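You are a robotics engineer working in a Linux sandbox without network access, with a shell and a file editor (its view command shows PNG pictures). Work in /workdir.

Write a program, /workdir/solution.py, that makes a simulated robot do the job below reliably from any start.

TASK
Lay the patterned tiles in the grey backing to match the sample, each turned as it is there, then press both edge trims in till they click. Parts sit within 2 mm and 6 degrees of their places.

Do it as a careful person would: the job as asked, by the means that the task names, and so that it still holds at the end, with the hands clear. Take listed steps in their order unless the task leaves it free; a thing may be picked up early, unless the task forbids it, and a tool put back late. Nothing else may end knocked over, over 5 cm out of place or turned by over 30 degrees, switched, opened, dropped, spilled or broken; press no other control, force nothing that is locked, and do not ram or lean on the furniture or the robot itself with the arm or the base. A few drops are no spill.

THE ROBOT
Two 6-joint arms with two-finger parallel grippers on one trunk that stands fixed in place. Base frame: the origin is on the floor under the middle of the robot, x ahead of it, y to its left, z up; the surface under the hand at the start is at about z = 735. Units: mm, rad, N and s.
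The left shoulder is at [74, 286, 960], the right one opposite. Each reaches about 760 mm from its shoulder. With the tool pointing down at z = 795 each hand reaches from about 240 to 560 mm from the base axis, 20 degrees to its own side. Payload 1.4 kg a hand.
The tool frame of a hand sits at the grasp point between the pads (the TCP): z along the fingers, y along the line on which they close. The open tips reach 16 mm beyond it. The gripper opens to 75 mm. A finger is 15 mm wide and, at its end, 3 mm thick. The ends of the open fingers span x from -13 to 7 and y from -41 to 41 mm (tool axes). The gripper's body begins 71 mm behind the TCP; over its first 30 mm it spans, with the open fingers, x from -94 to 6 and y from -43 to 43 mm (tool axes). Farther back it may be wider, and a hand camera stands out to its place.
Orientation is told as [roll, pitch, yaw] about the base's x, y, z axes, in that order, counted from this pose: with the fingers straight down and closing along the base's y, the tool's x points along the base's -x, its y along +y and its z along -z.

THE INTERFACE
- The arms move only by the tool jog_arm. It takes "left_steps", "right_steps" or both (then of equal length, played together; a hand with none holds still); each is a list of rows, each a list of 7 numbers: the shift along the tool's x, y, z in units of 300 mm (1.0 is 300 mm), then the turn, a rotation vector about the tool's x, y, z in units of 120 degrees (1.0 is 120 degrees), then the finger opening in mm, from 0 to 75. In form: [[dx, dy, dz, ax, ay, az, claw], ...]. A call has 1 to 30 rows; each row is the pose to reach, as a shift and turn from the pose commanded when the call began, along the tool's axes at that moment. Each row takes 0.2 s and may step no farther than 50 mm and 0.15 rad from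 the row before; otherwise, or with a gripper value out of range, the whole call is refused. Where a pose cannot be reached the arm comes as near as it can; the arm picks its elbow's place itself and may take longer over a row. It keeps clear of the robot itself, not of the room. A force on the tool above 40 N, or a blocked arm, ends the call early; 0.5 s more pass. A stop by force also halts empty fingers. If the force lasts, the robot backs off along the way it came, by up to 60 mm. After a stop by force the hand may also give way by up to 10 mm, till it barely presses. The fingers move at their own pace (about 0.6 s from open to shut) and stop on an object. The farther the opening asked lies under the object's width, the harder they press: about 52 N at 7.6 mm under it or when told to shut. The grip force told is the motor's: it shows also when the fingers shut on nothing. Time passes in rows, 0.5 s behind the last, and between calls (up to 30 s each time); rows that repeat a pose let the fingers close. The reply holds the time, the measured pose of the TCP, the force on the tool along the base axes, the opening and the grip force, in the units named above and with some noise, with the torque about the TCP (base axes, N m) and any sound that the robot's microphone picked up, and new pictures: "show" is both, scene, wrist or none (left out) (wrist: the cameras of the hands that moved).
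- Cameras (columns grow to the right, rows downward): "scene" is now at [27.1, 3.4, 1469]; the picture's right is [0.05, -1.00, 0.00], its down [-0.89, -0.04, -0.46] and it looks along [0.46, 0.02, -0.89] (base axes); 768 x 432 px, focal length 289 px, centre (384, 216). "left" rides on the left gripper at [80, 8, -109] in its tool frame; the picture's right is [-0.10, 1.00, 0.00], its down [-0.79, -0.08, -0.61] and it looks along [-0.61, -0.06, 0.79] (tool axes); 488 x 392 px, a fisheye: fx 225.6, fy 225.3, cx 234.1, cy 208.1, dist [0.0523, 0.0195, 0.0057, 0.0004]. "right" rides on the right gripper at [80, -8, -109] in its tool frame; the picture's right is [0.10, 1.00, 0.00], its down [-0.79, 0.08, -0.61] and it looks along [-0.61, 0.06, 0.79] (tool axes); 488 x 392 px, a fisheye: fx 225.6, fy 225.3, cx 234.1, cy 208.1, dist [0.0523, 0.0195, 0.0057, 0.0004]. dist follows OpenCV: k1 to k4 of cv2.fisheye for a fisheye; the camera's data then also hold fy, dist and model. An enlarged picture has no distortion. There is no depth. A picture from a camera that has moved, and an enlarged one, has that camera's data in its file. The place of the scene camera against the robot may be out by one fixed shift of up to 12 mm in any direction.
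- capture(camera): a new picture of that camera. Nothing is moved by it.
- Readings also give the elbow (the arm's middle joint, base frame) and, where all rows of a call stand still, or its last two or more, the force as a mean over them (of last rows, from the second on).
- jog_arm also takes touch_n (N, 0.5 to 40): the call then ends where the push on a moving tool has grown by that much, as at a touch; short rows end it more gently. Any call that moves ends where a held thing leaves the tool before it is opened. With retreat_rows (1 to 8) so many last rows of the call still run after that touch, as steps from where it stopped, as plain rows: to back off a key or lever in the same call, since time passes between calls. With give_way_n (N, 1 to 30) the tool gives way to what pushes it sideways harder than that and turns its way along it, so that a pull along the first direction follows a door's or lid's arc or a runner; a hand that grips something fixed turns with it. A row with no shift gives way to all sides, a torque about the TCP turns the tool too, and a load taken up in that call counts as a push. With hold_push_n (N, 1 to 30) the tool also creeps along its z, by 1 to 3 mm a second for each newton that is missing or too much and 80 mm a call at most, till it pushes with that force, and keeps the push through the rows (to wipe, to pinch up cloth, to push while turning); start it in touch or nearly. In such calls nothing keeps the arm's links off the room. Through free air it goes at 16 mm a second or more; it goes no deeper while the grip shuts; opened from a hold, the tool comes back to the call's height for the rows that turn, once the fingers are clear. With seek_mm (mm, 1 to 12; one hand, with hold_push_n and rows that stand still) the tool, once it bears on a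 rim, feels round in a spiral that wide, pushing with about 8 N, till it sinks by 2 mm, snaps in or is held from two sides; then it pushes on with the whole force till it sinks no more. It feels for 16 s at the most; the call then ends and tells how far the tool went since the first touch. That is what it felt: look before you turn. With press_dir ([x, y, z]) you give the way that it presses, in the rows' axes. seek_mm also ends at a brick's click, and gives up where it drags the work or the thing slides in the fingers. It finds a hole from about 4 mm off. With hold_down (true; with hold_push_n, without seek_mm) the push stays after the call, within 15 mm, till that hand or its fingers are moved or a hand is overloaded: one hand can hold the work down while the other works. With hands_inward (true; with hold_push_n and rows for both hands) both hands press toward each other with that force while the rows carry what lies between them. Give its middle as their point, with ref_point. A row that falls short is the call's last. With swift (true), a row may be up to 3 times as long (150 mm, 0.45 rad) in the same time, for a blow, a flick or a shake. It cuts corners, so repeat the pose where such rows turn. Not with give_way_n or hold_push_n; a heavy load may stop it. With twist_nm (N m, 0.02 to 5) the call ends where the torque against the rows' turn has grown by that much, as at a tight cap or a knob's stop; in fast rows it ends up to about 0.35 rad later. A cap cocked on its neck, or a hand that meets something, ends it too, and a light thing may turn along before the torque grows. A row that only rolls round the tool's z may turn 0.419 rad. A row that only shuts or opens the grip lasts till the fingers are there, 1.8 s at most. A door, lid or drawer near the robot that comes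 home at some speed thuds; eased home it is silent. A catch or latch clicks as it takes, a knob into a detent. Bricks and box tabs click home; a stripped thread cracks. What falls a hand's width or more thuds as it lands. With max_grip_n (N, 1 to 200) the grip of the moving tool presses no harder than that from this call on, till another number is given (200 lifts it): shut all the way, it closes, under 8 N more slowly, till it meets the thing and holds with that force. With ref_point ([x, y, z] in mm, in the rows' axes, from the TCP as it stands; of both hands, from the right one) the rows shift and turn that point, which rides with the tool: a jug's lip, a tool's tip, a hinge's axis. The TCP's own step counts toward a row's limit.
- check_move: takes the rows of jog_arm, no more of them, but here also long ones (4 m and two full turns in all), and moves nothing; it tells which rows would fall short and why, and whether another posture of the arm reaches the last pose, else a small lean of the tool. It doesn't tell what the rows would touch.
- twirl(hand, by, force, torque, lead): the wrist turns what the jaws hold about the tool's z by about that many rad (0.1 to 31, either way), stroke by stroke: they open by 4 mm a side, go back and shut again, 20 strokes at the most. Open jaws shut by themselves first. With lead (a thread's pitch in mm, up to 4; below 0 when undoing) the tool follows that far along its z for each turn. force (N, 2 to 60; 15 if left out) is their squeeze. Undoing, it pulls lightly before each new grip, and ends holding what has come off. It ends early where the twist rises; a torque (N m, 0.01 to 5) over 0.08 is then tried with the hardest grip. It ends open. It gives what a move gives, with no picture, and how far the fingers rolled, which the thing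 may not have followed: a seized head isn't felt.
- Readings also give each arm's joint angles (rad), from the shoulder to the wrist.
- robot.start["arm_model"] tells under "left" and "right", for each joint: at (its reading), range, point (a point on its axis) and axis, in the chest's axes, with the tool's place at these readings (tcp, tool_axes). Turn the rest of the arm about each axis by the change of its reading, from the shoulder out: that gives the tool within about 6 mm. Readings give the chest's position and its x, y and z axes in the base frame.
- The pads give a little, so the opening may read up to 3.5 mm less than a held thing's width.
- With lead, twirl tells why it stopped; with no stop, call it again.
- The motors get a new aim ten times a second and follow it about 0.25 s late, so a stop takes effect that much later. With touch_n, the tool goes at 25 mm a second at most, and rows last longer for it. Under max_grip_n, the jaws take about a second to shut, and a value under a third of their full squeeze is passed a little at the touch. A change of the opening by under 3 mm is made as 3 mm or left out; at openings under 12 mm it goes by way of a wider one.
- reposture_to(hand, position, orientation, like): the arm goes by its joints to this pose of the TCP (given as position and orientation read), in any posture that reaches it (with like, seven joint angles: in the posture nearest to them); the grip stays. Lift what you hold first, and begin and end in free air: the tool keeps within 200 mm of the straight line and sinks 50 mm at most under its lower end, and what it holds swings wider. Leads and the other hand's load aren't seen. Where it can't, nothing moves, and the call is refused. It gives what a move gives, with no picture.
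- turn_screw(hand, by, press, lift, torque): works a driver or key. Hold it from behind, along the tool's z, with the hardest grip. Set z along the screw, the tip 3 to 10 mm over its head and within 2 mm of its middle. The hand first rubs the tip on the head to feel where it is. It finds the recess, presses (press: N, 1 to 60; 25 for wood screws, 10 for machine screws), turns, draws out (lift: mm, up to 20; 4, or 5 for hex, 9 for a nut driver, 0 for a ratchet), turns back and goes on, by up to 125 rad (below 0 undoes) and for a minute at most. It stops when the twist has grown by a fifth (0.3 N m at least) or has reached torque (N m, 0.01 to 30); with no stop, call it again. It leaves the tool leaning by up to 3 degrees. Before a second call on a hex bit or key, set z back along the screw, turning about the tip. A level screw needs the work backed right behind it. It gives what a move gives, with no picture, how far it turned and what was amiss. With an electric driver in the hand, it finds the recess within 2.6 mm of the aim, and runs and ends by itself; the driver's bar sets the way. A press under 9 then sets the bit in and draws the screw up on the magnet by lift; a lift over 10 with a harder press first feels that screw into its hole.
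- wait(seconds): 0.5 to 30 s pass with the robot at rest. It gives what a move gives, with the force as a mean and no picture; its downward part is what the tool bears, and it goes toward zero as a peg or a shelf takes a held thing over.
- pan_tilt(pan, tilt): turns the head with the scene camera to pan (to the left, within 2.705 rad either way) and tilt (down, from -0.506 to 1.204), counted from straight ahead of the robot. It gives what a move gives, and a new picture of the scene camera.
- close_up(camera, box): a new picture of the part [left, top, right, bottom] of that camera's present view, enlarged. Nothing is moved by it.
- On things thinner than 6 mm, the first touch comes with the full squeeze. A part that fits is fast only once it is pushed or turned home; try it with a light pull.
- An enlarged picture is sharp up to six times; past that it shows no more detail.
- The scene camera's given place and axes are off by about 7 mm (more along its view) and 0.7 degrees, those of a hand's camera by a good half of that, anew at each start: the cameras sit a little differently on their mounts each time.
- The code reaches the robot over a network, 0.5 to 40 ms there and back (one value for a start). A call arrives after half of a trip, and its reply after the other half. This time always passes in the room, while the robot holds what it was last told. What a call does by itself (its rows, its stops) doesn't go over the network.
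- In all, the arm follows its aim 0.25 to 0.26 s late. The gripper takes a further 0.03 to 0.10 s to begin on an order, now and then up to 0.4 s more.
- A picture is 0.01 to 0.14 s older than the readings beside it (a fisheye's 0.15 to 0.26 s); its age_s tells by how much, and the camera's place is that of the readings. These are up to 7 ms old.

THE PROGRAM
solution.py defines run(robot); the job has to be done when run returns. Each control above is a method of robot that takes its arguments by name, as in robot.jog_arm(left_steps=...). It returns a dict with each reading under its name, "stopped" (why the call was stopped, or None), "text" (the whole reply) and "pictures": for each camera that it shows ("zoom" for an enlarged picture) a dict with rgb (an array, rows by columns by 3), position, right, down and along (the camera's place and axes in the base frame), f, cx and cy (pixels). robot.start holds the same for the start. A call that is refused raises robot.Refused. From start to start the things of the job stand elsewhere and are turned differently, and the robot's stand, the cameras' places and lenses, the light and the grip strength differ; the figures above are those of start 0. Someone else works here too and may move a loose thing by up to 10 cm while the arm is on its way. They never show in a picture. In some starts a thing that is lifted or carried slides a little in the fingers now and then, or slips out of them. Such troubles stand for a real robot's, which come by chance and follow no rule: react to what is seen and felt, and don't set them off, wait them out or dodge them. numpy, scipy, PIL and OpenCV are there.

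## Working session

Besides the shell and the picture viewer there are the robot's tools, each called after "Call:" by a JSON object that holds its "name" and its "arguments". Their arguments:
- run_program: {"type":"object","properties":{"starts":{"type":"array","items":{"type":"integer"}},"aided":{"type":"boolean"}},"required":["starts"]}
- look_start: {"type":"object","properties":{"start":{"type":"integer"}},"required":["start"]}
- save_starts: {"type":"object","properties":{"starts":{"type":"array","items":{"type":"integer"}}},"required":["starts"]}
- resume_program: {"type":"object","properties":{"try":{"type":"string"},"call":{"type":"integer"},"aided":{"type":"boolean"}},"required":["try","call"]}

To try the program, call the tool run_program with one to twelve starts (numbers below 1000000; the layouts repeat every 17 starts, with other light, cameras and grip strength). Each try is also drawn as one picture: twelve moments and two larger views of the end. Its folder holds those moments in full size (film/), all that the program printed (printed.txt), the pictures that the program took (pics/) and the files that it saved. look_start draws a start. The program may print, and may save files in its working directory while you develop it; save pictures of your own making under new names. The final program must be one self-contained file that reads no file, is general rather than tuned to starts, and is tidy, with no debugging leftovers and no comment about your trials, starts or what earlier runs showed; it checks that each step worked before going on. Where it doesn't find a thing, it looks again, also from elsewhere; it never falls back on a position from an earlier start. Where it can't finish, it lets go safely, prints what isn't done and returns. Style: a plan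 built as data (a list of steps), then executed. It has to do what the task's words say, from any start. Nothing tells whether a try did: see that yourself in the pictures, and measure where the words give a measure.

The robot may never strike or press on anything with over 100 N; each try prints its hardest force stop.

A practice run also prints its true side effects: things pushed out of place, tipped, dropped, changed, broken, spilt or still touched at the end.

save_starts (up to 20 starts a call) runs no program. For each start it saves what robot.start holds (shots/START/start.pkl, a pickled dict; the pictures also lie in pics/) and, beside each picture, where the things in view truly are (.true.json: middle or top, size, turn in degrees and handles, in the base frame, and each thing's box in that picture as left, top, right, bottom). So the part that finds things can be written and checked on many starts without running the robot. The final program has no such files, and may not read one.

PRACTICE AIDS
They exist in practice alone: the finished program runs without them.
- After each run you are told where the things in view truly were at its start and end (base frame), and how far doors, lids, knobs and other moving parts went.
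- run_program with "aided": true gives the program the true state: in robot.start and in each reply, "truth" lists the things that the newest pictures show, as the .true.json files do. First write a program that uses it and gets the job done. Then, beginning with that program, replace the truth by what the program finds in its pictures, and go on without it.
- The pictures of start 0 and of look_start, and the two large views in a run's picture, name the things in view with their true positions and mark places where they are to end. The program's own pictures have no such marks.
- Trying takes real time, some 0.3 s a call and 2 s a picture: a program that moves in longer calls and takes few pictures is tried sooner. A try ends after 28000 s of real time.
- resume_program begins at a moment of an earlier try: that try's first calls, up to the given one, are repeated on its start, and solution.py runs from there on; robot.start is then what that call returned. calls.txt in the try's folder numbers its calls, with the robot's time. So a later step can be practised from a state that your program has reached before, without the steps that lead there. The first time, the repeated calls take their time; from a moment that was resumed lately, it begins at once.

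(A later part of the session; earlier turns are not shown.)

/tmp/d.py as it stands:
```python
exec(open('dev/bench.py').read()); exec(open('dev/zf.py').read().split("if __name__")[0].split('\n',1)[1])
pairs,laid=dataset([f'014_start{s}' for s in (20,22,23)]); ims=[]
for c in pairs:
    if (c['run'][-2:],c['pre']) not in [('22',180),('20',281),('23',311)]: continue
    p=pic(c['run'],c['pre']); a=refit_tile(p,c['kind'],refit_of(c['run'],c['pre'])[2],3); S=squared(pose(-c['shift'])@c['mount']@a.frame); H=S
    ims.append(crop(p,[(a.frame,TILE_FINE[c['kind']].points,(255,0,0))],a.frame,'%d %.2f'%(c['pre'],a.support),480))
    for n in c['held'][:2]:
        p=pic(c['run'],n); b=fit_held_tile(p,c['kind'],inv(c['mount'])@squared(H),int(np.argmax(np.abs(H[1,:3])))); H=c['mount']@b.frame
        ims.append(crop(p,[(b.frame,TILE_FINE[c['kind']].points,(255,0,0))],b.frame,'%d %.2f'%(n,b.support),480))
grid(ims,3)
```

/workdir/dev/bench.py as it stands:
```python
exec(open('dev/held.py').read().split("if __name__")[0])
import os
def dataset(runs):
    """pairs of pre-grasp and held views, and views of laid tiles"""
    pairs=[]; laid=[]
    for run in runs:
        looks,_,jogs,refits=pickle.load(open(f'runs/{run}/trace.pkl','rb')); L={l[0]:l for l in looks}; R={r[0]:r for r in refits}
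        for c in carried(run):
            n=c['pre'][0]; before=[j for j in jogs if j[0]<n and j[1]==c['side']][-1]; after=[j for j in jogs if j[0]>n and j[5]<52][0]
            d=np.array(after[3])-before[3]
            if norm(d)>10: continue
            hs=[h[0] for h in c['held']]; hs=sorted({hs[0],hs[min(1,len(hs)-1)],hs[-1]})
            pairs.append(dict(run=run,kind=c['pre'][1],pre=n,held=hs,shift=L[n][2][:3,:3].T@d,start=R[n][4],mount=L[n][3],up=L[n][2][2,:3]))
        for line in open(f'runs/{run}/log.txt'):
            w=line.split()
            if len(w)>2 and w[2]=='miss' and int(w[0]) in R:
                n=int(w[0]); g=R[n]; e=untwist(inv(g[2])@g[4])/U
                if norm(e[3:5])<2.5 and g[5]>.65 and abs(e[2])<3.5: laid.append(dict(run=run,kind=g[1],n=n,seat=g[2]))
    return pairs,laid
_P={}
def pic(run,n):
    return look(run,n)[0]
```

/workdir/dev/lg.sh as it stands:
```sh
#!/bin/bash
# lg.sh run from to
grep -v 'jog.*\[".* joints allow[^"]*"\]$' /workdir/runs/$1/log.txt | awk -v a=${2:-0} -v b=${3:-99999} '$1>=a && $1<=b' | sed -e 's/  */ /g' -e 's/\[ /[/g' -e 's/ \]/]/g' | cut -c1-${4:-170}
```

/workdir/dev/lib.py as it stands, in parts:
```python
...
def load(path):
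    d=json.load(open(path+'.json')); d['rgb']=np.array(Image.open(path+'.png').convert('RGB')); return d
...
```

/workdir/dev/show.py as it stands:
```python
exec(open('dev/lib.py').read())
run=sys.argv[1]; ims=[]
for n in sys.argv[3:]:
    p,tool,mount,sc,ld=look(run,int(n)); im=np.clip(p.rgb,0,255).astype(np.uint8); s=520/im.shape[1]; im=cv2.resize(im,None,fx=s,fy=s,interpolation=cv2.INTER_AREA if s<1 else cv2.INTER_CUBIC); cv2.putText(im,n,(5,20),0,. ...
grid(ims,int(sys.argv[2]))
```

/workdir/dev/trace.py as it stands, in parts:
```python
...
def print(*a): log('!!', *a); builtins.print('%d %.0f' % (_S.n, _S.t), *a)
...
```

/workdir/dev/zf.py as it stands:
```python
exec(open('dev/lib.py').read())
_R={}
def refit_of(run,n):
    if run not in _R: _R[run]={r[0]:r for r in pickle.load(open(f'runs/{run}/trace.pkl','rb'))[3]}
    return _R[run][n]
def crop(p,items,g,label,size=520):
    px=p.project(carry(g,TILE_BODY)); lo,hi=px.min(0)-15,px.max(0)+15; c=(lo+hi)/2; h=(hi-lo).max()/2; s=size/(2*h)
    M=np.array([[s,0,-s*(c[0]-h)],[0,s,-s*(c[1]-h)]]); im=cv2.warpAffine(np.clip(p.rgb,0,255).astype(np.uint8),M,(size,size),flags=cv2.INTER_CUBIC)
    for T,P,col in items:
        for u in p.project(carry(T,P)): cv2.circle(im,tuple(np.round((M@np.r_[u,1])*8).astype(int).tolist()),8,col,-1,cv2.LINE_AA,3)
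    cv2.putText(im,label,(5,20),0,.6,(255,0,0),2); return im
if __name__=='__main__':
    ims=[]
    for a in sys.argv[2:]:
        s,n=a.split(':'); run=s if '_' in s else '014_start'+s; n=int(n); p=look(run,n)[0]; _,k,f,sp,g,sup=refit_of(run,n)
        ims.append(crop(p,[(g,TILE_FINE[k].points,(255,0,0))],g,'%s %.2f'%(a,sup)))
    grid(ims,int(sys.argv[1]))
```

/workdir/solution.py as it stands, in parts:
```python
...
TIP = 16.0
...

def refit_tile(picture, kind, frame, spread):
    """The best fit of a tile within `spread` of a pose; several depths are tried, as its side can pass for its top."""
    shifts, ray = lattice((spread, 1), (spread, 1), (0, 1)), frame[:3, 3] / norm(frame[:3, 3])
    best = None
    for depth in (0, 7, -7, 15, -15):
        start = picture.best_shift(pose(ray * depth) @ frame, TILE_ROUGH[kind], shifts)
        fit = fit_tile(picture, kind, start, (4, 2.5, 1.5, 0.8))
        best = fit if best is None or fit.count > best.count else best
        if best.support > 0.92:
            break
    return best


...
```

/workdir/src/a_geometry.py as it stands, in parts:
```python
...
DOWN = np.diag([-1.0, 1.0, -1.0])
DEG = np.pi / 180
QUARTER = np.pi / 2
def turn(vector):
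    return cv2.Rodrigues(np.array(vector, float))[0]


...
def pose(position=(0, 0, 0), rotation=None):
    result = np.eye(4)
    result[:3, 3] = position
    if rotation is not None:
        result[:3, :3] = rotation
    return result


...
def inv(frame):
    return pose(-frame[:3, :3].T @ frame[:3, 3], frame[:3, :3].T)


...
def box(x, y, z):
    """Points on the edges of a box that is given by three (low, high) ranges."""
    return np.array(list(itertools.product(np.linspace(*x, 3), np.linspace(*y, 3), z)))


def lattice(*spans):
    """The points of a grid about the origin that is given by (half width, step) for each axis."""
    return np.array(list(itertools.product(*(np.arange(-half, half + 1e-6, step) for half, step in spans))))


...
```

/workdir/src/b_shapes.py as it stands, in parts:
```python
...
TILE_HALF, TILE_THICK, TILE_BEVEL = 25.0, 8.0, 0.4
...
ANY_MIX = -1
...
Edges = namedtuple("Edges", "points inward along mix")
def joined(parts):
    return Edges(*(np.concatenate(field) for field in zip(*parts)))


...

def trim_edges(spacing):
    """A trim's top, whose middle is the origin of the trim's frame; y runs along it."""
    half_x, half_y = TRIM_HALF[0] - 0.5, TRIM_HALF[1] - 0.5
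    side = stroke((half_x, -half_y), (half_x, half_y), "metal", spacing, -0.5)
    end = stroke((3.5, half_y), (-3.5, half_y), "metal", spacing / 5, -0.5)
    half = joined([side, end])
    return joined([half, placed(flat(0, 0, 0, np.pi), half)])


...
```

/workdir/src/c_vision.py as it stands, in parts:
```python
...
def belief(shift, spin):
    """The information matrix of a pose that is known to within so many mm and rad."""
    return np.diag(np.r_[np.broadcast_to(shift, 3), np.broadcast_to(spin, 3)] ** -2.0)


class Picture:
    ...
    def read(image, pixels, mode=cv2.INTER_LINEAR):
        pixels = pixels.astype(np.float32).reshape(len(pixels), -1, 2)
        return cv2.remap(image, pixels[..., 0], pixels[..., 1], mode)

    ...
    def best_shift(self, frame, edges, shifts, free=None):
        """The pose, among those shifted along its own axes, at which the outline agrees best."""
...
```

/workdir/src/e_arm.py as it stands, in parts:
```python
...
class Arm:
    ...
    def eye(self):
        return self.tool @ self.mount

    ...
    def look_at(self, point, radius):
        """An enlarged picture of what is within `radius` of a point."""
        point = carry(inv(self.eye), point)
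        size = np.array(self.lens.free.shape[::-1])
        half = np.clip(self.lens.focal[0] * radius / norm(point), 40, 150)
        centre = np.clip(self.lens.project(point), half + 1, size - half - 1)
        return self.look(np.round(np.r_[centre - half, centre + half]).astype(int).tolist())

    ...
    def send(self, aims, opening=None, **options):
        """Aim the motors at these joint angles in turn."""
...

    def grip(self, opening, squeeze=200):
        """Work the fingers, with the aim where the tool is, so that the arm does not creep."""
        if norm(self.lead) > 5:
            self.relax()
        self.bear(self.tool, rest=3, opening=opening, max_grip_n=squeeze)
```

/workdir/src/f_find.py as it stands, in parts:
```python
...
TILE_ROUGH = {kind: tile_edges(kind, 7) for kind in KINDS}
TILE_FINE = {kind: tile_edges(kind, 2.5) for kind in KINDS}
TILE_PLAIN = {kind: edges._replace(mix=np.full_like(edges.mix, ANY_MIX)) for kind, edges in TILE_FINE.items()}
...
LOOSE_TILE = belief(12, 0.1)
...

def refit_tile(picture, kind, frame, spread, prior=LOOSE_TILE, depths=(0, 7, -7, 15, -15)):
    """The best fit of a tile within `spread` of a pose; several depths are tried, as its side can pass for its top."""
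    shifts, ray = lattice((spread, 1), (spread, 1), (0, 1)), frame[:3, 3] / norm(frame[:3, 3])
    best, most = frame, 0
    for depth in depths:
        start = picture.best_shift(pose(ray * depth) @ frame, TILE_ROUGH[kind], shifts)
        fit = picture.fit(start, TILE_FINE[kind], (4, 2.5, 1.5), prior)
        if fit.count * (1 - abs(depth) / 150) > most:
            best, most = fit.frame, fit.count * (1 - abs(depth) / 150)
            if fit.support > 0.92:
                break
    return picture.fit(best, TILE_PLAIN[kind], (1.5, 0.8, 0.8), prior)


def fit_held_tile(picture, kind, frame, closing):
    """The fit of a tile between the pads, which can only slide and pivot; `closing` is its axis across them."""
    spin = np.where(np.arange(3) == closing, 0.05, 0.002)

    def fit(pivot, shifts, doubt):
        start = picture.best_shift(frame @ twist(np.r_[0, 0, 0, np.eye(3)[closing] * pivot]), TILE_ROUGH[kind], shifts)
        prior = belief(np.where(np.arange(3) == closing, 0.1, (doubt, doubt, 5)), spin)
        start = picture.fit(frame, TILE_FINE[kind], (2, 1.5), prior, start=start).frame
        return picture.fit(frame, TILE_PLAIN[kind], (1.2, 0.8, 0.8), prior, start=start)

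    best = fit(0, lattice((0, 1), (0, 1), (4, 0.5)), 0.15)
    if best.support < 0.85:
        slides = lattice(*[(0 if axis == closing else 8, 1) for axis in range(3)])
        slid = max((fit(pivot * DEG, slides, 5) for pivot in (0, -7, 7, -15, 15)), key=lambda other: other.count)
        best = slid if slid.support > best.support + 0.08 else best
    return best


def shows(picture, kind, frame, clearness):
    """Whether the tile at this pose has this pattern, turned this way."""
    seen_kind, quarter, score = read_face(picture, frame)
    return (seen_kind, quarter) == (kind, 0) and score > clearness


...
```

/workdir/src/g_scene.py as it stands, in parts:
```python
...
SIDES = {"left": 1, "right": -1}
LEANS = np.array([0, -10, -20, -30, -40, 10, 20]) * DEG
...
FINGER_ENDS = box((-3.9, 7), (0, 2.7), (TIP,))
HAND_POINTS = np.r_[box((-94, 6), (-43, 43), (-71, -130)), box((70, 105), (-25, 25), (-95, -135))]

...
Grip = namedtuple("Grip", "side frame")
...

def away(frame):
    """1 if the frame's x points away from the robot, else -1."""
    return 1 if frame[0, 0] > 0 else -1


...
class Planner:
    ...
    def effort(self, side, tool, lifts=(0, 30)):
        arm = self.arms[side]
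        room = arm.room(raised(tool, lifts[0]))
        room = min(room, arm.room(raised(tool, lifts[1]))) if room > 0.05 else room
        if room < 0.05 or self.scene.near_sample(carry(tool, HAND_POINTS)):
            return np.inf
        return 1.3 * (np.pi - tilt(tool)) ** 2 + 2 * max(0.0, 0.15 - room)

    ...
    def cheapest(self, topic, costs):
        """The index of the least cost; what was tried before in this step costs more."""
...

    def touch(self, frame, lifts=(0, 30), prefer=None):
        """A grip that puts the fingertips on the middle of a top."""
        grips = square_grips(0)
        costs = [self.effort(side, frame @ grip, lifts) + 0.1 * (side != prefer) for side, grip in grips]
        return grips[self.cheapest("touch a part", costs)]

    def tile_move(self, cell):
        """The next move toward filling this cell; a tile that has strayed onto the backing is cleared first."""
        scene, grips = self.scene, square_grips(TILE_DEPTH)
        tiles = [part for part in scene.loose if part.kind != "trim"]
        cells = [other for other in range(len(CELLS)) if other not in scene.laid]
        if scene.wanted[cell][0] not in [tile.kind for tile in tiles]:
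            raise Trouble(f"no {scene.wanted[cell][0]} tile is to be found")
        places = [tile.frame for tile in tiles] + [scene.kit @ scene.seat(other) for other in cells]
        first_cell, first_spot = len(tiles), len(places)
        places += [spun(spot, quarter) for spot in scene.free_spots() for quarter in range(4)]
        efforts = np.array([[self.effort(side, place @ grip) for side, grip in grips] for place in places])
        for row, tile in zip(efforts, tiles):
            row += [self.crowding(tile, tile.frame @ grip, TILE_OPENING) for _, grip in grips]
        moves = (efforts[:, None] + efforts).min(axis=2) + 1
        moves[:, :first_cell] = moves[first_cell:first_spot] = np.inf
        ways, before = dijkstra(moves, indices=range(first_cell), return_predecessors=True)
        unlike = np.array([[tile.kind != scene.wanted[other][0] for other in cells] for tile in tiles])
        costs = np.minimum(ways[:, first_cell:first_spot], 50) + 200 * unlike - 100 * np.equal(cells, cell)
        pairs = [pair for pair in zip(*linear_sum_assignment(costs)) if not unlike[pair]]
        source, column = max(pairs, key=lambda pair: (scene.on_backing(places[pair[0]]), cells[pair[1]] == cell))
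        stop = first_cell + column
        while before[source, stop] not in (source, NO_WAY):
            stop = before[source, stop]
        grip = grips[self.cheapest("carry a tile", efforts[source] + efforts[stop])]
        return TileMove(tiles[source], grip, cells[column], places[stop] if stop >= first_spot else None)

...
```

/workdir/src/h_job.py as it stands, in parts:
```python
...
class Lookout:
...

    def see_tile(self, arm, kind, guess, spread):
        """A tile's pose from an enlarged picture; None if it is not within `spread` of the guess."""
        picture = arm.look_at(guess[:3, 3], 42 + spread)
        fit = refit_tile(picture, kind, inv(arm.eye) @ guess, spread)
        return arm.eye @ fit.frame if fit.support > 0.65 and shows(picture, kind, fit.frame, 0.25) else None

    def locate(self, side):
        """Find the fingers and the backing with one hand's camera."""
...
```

View /tmp/m.png

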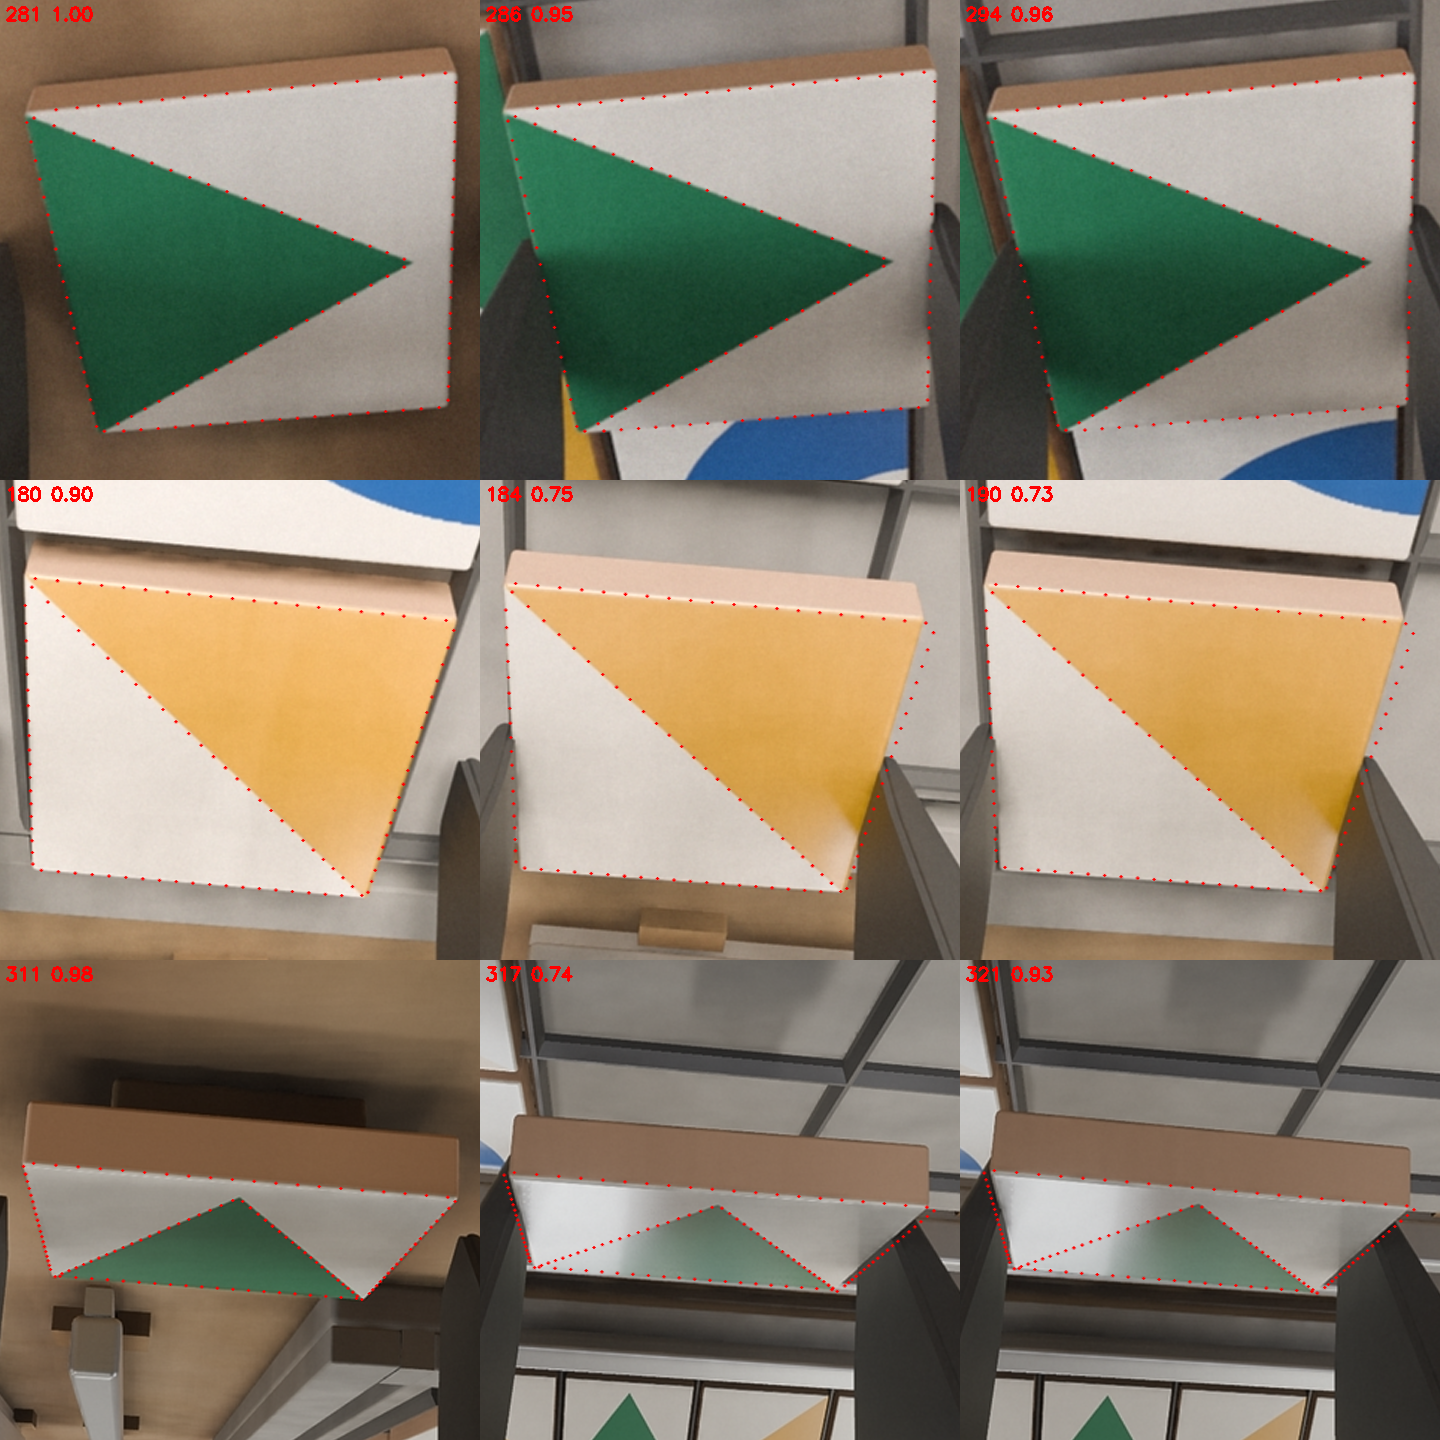

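```bash
cd /workdir; python3 - <<'E'
s=open('src/f_find.py').read()
a=s.index('def fit_held_tile('); b=s.index('def shows(')
s=s[:a]+'''def fit_held_tile(picture, kind, frame, closing):
    """The fit of a tile between the pads, where it can only slide and pivot; `closing` is its axis across them."""
    across = np.eye(3)[closing]
    edges = joined([TILE_PLAIN[kind], upright_edges(across, inv(frame)[:3, 3])])

    def fit(pivot, shifts, prior):
        start = picture.best_shift(frame @ pose(rotation=turn(across * pivot)), TILE_ROUGH[kind], shifts)
        start = picture.fit(frame, TILE_FINE[kind], (2.5, 1.5), prior, start=start).frame
        return picture.fit(frame, edges, (1.2, 0.8, 0.8), prior, start=start)

    best = fit(0, lattice((0, 1), (0, 1), (4, 0.5)), belief(0.15 + 5 * Z, 0.004 + 0.05 * across))
    if best.support < 0.9:
        slides, prior = lattice(*((8 * (1 - share), 1) for share in across)), belief(5 - 4.7 * across, 0.02 + 0.3 * across)
        slid = max((fit(pivot * DEG, slides, prior) for pivot in (0, -7, 7, -15, 15)), key=lambda other: other.count)
        best = slid if slid.support > best.support + 0.07 else best
    return best


'''+s[b:]
open('src/f_find.py','w').write(s)
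s=open('src/b_shapes.py').read()
s=s.replace('''def trim_edges(''','''def upright_edges(across, eye):
    """The two upright edges of that side of a tile which faces the point `eye` and runs along `across`."""
    facing = np.cross(across, Z)
    middle = facing * np.sign(facing @ eye) * (TILE_HALF - TILE_BEVEL)
    sides, heights = np.repeat([-1, 1], 6), np.tile(np.linspace(-6.5, -1.5, 6), 2)
    points = middle + np.outer(sides * TILE_HALF, across) + np.outer(heights, Z)
    return Edges(points, np.outer(-sides, across), np.tile(Z, (len(sides), 1)), np.full(len(sides), ANY_MIX))


def trim_edges(''')
open('src/b_shapes.py','w').write(s)
E
python3 /tmp/c.py; sed -i 's/(b.frame,TILE_FINE\[c\[.kind.\]\].points/(b.frame,np.r_[TILE_FINE[c["kind"]].points,upright_edges(np.eye(3)[int(np.argmax(np.abs(H[1,:3])))],inv(b.frame)[:3,3]).points]/' /tmp/d.py; python3 /tmp/d.py
```

```text
20 g 281 [286, 294, 300] [0.2 0.2 0. ] 
 [[ 0.08  0.04  1.09  0.   -0.4   0.04  1.    0.9 ]
 [ 1.05 -0.05 -0.31 -0.08  0.17 -0.1   1.    0.96]
 [ 1.04 -0.04 -0.36 -0.01  0.13 -0.05  1.    0.96]]
20 b 347 [353, 361] [ 0.3 -0.2 -0.1] 
 [[ 0.07 -0.05  0.12  0.1  -0.37 -0.17  0.97  0.93]
 [ 0.68  0.06 -0.89  0.2   0.31 -0.19  0.97  0.95]]
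23 y 202 [207, 214] [2.8  0.35 1.51] 
 [[ 2.19  0.04  0.69  0.01 -0.39  0.18  1.    1.  ]
 [ 2.17  0.02  0.71 -0.05 -0.4   0.13  1.    1.  ]]
25 b 42 [48, 57, 65] [ 0.6  -1.68  1.89] 
 [[ 0.06  0.08  1.14 -0.02 -0.65  0.07  0.99  0.89]
 [ 0.89 -0.02 -0.15  0.16  0.18  0.    0.99  0.98]
 [ 0.89 -0.03 -0.16  0.05  0.18 -0.02  0.99  0.99]]
27 g 212 [216, 221] [-0.08  0.4  -0.02] 
 [[-1.37 -0.08  2.72  0.27  2.73  0.19  1.    0.9 ]
 [-1.4  -0.08  2.76  0.02  2.67  0.01  1.    0.89]]
28 y 96 [102, 108, 114] [0.5 0.1 0.2] 
 [[ 0.04 -0.04  1.16  0.06 -0.83 -0.07  0.99  0.9 ]
 [ 0.67 -0.03  0.09  0.15 -0.21 -0.2   0.99  0.99]
 [ 0.67 -0.03  0.11  0.02 -0.09 -0.17  0.99  0.98]]
held med [ 0.05  0.   -0.03 -0.    0.06 -0.01  0.99  0.98] p90 [1.02 0.1  0.87 0.14 0.65 0.22] p98 [1.46 0.15 1.24]
     laid [-0.06  0.19  0.35 -0.02 -0.02  0.    1.  ] [0.6  0.79 0.3  0.52 0.34 0.47 0.09] [1.33 1.15 0.83 2.84 2.69 0.76 0.36]
spread [0.18 0.08 0.3  0.26 0.23 0.13 0.   0.08]
pre [1.08 0.59 1.98 1.09 1.04 0.68 1.  ] 0.8962264150943396
```

View /tmp/m.png

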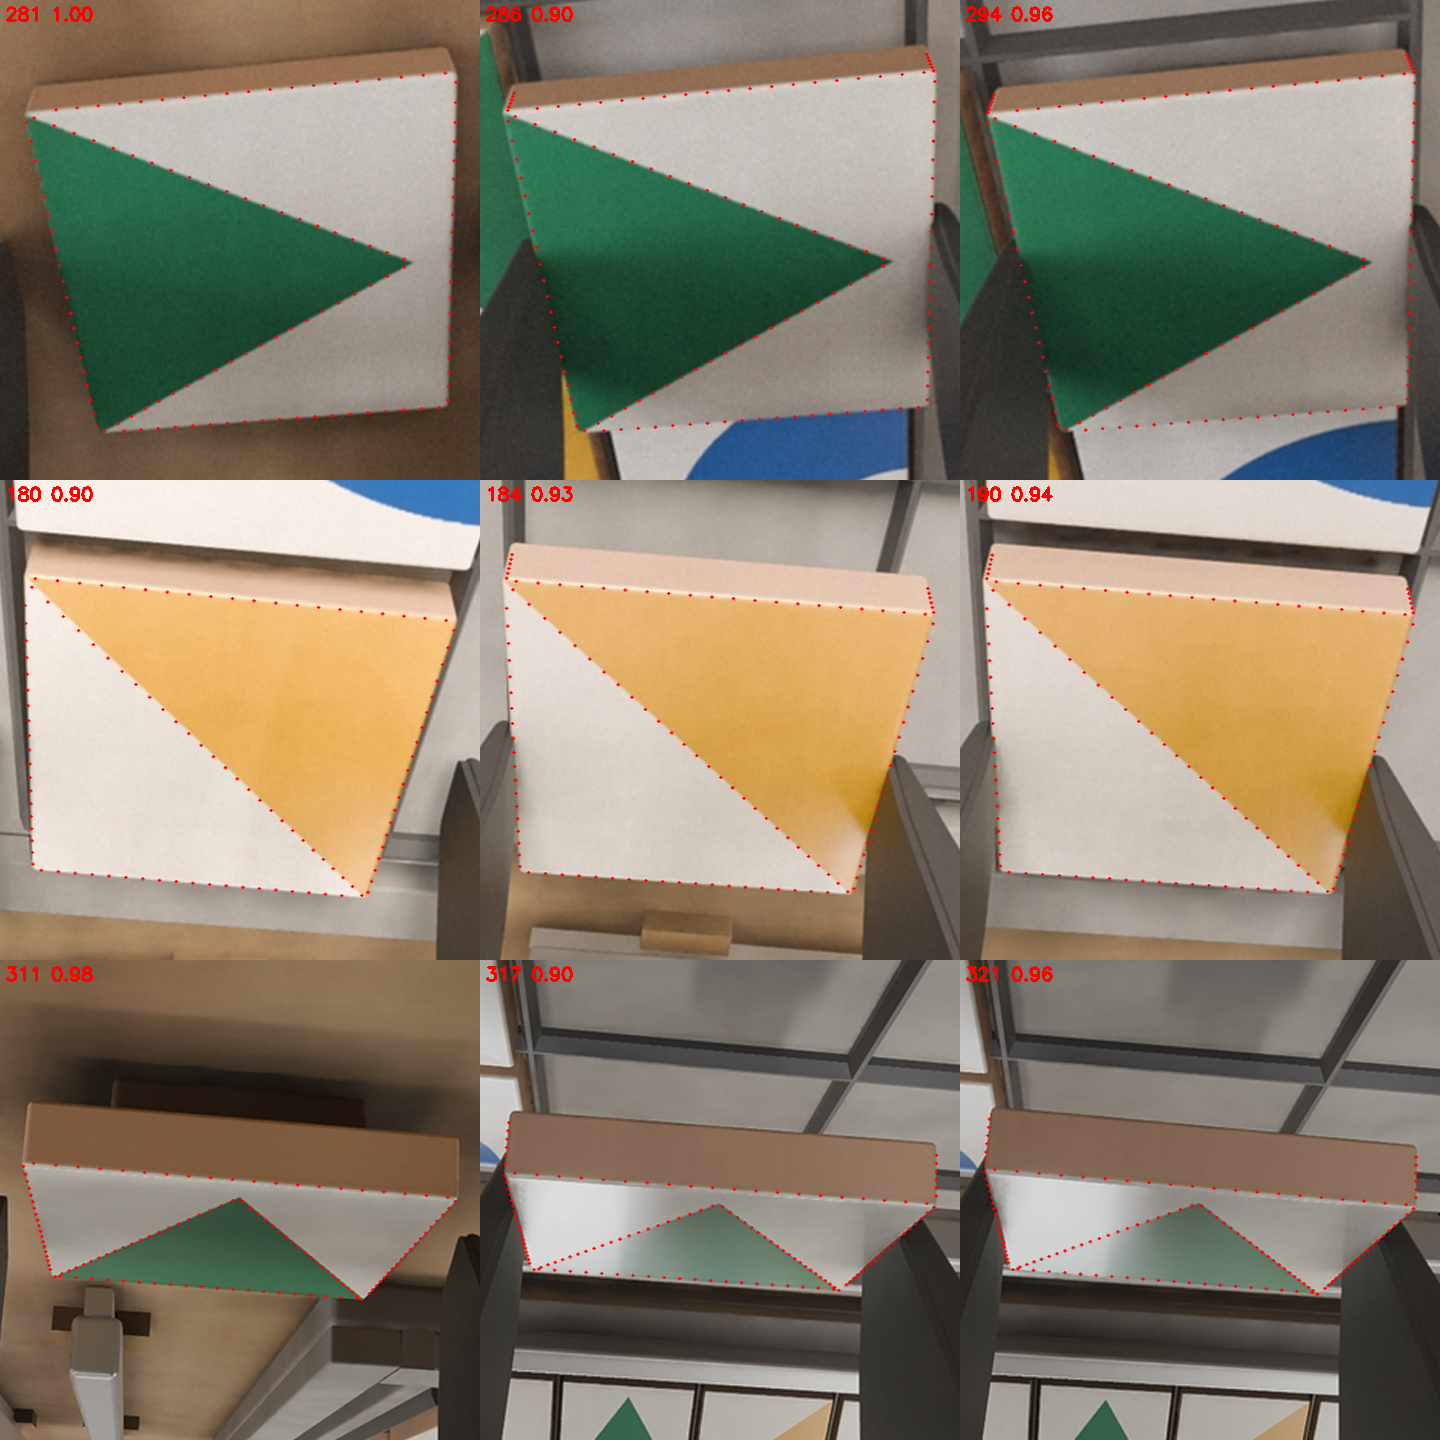

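```bash
cd /workdir; cat > dev/ed.py <<'E'
def sub(f,a,b):
    f='/workdir/src/'+f; s=open(f).read(); assert s.count(a)==1,(f,a,s.count(a)); open(f,'w').write(s.replace(a,b))
def cut(f,a,b,new):
    f='/workdir/src/'+f; s=open(f).read(); assert s.count(a)==1,(f,a,s.count(a)); i=s.index(a); j=s.index(b,i+1) if b else len(s); open(f,'w').write(s[:i]+new+s[j:])
E
python3 - <<'E'
exec(open('dev/ed.py').read())
sub('f_find.py','belief(0.15 + 5 * Z, 0.004 + 0.05 * across)','belief(0.3 - 0.15 * across + 5 * Z, 0.004 + 0.05 * across)')
cut('e_arm.py','    def grip(self',None,'''    def grip(self, opening, squeeze=200):
        """Work the fingers while the aim stays as it is."""
        self.send([self.aim] * 3, opening, max_grip_n=squeeze)
''')
sub('g_scene.py','''HAND_POINTS =''','''SHUT_TIPS = np.concatenate([box((-3.9 - 0.9 * up, 7), (-2.7 - up / 5, 2.7 + up / 5), (TIP - up,)) for up in range(5)])
HAND_POINTS =''')
sub('g_scene.py','''def away(frame):''','''def pusher(yaw, lean):
    """The tool's pose for a push along x with the shut fingertips, which then reach to x = 0 and down to z = 0."""
    rotation = turn(Z * yaw) @ DOWN @ turn(lean)
    tips = SHUT_TIPS @ rotation.T
    tips = tips[tips[:, 2] < tips[:, 2].min() + 3]
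    return pose(-np.array([tips[:, 0].max(), tips[:, 1].mean(), tips[:, 2].min()]), rotation)


PUSH_GRIPS = [Grip(side, pusher(yaw, lean)) for side in SIDES for yaw in (-QUARTER, QUARTER)
              for lean in np.r_[np.outer(LEANS, Y), np.outer(LEANS[1:5], X), np.outer(LEANS[1:5], -X)]]


def away(frame):''')
cut('g_scene.py','    def touch(self','    def tile_move','''    def touch(self, frame, grips, prefer):
        """The best of these grips for getting the fingertips to a frame."""
        costs = [self.effort(side, frame @ grip, (0, 20)) + 0.1 * (side != prefer) for side, grip in grips]
        return grips[self.cheapest("touch a part", costs)]

''')
sub('h_job.py','''    def see_tile(self, arm, kind, guess, spread):
        """A tile's pose from an enlarged picture; None if it is not within `spread` of the guess."""
        picture = arm.look_at(guess[:3, 3], 42 + spread)
        fit = refit_tile(picture, kind, inv(arm.eye) @ guess, spread)
        return arm.eye @ fit.frame if fit.support > 0.65 and shows(picture, kind, fit.frame, 0.25) else None
''','''    def see_tile(self, arm, kind, guess, spread):
        """A tile's pose from an enlarged picture; None if it is not within `spread` of the guess."""
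        picture = arm.look_at(guess[:3, 3], 42 + spread)
        fit = refit_tile(picture, kind, inv(arm.eye) @ guess, spread)
        known = fit.support > 0.9 or fit.support > 0.7 and shows(picture, kind, fit.frame, 0.25)
        return arm.eye @ fit.frame if known else None
''')
sub('f_find.py','def refit_tile(picture, kind, frame, spread, prior=LOOSE_TILE, depths=(0, 7, -7, 15, -15)):','def refit_tile(picture, kind, frame, spread):')
sub('f_find.py','for depth in depths:','for depth in (0, 7, -7, 15, -15):')
sub('f_find.py','TILE_FINE[kind], (4, 2.5, 1.5), prior)','TILE_FINE[kind], (4, 2.5, 1.5), LOOSE_TILE)')
sub('f_find.py','TILE_PLAIN[kind], (1.5, 0.8, 0.8), prior)','TILE_PLAIN[kind], (1.5, 0.8, 0.8), LOOSE_TILE)')
E
dev/lg.sh 014_start19 365 570 150 | grep -v ' kit 0.[89]' | head -120
```

```text
 371 474 NUDGED
 375 477 tile 0.88 y0 0.98 [-3.5 1.7 5.6 0. 1.1 0.1] F [-0.1 -0.6 -0.4]
 375 477 miss [-3.5 1.7 5.6 0. 1.1 0.1] xy 3.51
 384 488 NUDGED
 388 491 tile 1.00 y0 0.98 [0.9 0. -0.1 -0.2 -0. -0.] F [-0.2 0.6 -0.5]
 388 491 miss [0.9 0. -0.1 -0.2 -0. -0.] xy 0.95
 388 491 STEP check the tiles
 391 495 miss [-0.1 -0.3 -0. -0. -0. 0.2] xy 0.36
 391 495 miss [-0. 0.1 0.1 -0. 0.1 -0.2] xy 0.24
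 391 495 miss [0.3 0.1 0.1 -0. 0. 0.2] xy 0.39
 391 495 miss [0.2 -0.1 0. 0. -0. -0.5] xy 0.43
 391 495 miss [-0.2 0.1 0. 0. 0. 0.] xy 0.24
 391 495 miss [0.2 0.6 0. -0. -0.1 -0.3] xy 0.76
 391 495 miss [-0.3 0.2 0.1 -0. 0.1 0.6] xy 0.59
 391 495 miss [-0. 0.3 0. -0. -0. -0.2] xy 0.40
 391 495 miss [0. -0.1 -0. 0. 0. -0.5] xy 0.32
 391 495 miss [0.9 -0.7 -0. -0. 0.1 -0.1] xy 0.90
 391 495 STEP stand the near trim in its slot
 391 495 take trim [-163. -149. 3.] left flip 2 pitch 0 roll 0
 393 501 !! stand the near trim in its slot: the trim is not where it was
 393 501 recover
 399 511 scan left [-161. -151. 136.] missing {} loose 2
 399 511 take trim [-162. -150. 3.] right flip 0 pitch 0 roll 0
 402 523 kit 1.00 n155 [-1.6 -1.1 1. 0.1 0.4 0.3] 
 405 526 !! stand the near trim in its slot: the trim is not where it was
 405 526 recover
 411 537 scan right [-161. -150. 137.] missing {} loose 2
 411 537 take trim [-162. -147. 3.] right flip 0 pitch 10 roll 0
 413 542 kit 1.00 n193 [0.6 0.4 -1.1 -0.2 -0.2 -0.2] 
 418 548 close trimfit 0.67 n115 [-161.9 -150.1 -13.5 -0.4 0.5 178.6]
 421 553 held gap 10.0 F [-0.5 0.1 -0.9]
 422 553 held trim 0.69 [0.1 -1.8 0. 0. -0. -0.1]
 425 558 kit 1.00 n457 [0.9 1. 0.5 0.1 -0.1 -0.1] 
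 427 560 tongue [-1.6 131.3 4.3] held 10.7 far [-2. 23.2] F [0.6 0.1 0.1] L [-1.2 -0.2 -2.7]
 429 561 tongue [-1.9 131.9 -1.3] held 5.3 far [-1.1 17.9] F [0.3 -0.4 -0.8] L [-0.4 -1. -0.8]
 431 562 tongue [-2.8 133.1 -5.5] held 0.8 far [-1.5 13.] F [0.1 -0.6 0.5] L [-2.2 -1.1 -2.]
 433 565 tongue [-3.3 135.8 -6.8] held -3.6 far [-4.9 2.6] F [-2.1 -1. -1.] L [-1.9 -1.7 -1.5]
 434 568 TRUTH aluminium edge trim [351. 125. 771.] -90.0 1
 435 568 tongue [-3.3 135.2 -6.3] held -6.5 far [-3.4 -6.8] F [-2.3 -3.7 -0.2] L [-1.9 -2.7 -2.7]
 437 571 jog right F [-0.9 0.8 8.3] gap 10.0 []
 438 572 jog right F [-0.1 0.5 11.6] gap 10.0 []
 439 574 jog right F [-1.8 -1.3 15.2] gap 10.0 []
 440 575 jog right F [-1.4 -1.7 18.8] gap 10.0 ['heard: snap']
 441 577 pushed; clicks 1
 442 579 let go
 443 581 STEP press the near trim home
 457 604 jog left F [-0.3 0.6 11.] gap 0.0 []
 458 606 jog left F [-0.9 1.1 14.6] gap 0.0 []
 459 607 jog left F [-0.7 2.6 17.9] gap 0.0 []
 460 608 jog left F [-1.6 3.5 21.8] gap 0.0 []
 461 609 jog left F [-2.2 3.1 27.6] gap 0.0 []
 462 611 pushed; clicks 0
 463 613 STEP stand the far trim in its slot
 463 613 take trim [132. -49. 3.] left flip 2 pitch 10 roll 4
 478 632 close trimfit 0.88 n162 [132.3 -47.7 -13.7 0.8 -0.6 -3.9]
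 481 636 jog left F [0.9 0. -0.9] gap 0.0 ['stopped in row 8 (left hand): the held thing left the tool; the commanded pose is now the measured one']
 481 636 TRUTH aluminium edge trim [543. 75. 762.] -94.0 2
 481 636 !! stand the far trim in its slot: the left arm stopped: stopped in row 8 (left hand): the held thing left the tool; the commanded pose is no
 481 636 recover
 487 646 scan left [60. 22. 140.] missing {} loose 1
 487 646 take trim [129. -58. 3.] left flip 2 pitch 20 roll 0
 499 664 close trimfit 0.62 n127 [122.4 -74.4 -11.2 0.5 -0.5 -5.1]
 501 667 held gap 10.0 F [-0.7 0.6 -1.1]
 502 667 held trim 0.61 [-0.8 8. 0. -0. 0. -0.1]
 507 674 tongue [-1.6 132.5 3.2] held 10.1 far [-2.8 22.1] F [-0.5 -0.4 0.1] L [-0.3 1.2 -2.2]
 509 676 tongue [-1.8 132.6 2.2] held 9.2 far [-1.2 21.2] F [-1.2 -0.7 2.] L [-1.1 0.8 -4.6]
 511 677 tongue [-1.3 132.1 -0.4] held 6.0 far [-1.9 17.2] F [0.7 -0.9 1.3] L [-1.8 0.5 -5.6]
 513 678 tongue [-0.7 131.9 -1.7] held 4.7 far [-0.7 15.9] F [0.5 -0.6 1.6] L [-4.2 1.7 -7.4]
 515 679 tongue [-0.2 131.6 -4.2] held 2.8 far [-0.6 14.9] F [-0.1 -1.5 1.6] L [-6.5 2.5 -7.3]
 517 680 tongue [-0.1 131.5 -4.9] held 2.1 far [-1.1 14.3] F [-0.4 -0.7 2.4] L [-8.5 3.5 -7.]
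 519 682 tongue [-1.3 131.9 -5.] held 2.0 far [-1.7 14.] F [0.3 -0.9 1.5] L [-10.2 4. -6.5]
 521 685 tongue [-7.3 138. -6.9] held -3.1 far [-8.3 3.5] F [-0.3 -0.2 1.4] L [-6.1 2.4 -4.2]
 523 689 tongue [-8.7 138.2 -4.8] held -3.3 far [-7.6 -0.7] F [-2.4 1.5 3.5] L [-2.6 1.4 -8.7]
 524 690 jog left F [-1.7 2.3 7.4] gap 10.0 []
 525 690 tongue [-8.9 138.4 -4.1] held -3.3 far [-7.3 -2.] F [-1.7 2.3 7.4] L [1.3 -1.2 -13.5]
 526 692 jog left F [-1.6 2.6 10.6] gap 10.0 []
 527 692 tongue [-8.8 138.8 -1.7] held -3.3 far [-7.2 -5.9] F [-1.6 2.6 10.6] L [5.1 -3.6 -18.2]
 527 692 !! stand the far trim in its slot: the trim did not go into its slot
 527 692 recover
 541 708 levelled [-0.8 8. 3.5 -0.3 0.3 -0.1]
 546 714 tongue [-2. 131.1 4.2] held 11.2 far [-2.7 23.3] F [-0.7 0.3 -0.3] L [-0.8 0.4 -2.8]
 548 715 tongue [-1.5 131.7 1.2] held 7.7 far [-2.5 19.] F [-0.3 -1. -0.7] L [-1.1 1.4 -3.1]
 550 716 tongue [-1. 131.5 -0.7] held 6.1 far [-1.2 18.] F [0.7 -0.2 1.6] L [-3.5 1.9 -4.8]
 552 718 tongue [-0.6 131.2 -2.4] held 4.8 far [-1.4 17.4] F [-0.7 -1. 1.6] L [-4.9 2.7 -6.5]
 554 719 tongue [-0.5 131.3 -3.] held 3.9 far [-0.9 15.7] F [-3.3 -0.4 2.1] L [-7.3 3.7 -7.9]
 556 720 tongue [-0.4 131.1 -3.8] held 3.7 far [-0.9 16.7] F [0.1 -0.9 1.2] L [-10.6 5.2 -9.6]
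 558 724 tongue [-3.1 137.7 -5.8] held -2.0 far [-3.8 4.7] F [0.1 -0.5 1.4] L [-8.7 4.6 -7.2]
 560 727 tongue [-4.4 138. -4.6] held -3.1 far [-2.8 -0.6] F [1.9 0.1 3.] L [-7.9 4.1 -11.8]
 560 727 !! stand the far trim in its slot: the trim did not go into its slot
 560 727 recover
```

```bash
cd /workdir; python3 - <<'E'
exec(open('dev/lib.py').read())
L=pickle.load(open('runs/014_start19/trace.pkl','rb'))[0]; print([l[0] for l in L if 390<l[0]<565])
E
python3 dev/show.py 014_start19 3 393 405 416 475 497 502 507 519 541 2>&1 | tail -3; dev/lg.sh 014_start19 463 502 150
```

```text
[391, 393, 399, 402, 405, 411, 413, 415, 422, 425, 427, 429, 431, 433, 435, 448, 453, 465, 471, 487, 489, 493, 502, 505, 507, 509, 511, 513, 515, 517, 519, 521, 523, 525, 527, 532, 540, 544, 546, 548, 550, 552, 554, 556, 558, 560]
                       ~~~~^^^^^^^^^^^^
  File "<string>", line 34, in look
KeyError: 416
 463 613 STEP stand the far trim in its slot
 463 613 take trim [132. -49. 3.] left flip 2 pitch 10 roll 4
 465 618 kit 0.91 n362 [3.1 2.4 0.9 0.4 -0.7 0.2] 
 471 624 kit 0.89 n330 [2.2 1.7 -0. 0.6 -0.9 -0.3] 
 478 632 close trimfit 0.88 n162 [132.3 -47.7 -13.7 0.8 -0.6 -3.9]
 481 636 jog left F [0.9 0. -0.9] gap 0.0 ['stopped in row 8 (left hand): the held thing left the tool; the commanded pose is now the measured one']
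 481 636 TRUTH aluminium edge trim [543. 75. 762.] -94.0 2
 481 636 !! stand the far trim in its slot: the left arm stopped: stopped in row 8 (left hand): the held thing left the tool; the commanded pose is no
 481 636 recover
 487 646 kit 0.90 n575 [0.6 0.6 0.1 -0.2 -0. 0.2] 
 487 646 scan left [60. 22. 140.] missing {} loose 1
 487 646 take trim [129. -58. 3.] left flip 2 pitch 20 roll 0
 489 653 kit 0.93 n400 [2.2 2.2 0.4 0.5 -0.6 -0.1] 
 493 657 kit 0.91 n331 [1.4 0.3 0.3 0.4 -0.7 -0.3] 
 499 664 close trimfit 0.62 n127 [122.4 -74.4 -11.2 0.5 -0.5 -5.1]
 501 667 held gap 10.0 F [-0.7 0.6 -1.1]
 502 667 held trim 0.61 [-0.8 8. 0. -0. 0. -0.1]
```

```bash
cd /workdir; python3 dev/show.py 014_start19 3 393 405 415 471 489 493 502 519 540 2>&1 | tail -3
```

```text
(no output)
```

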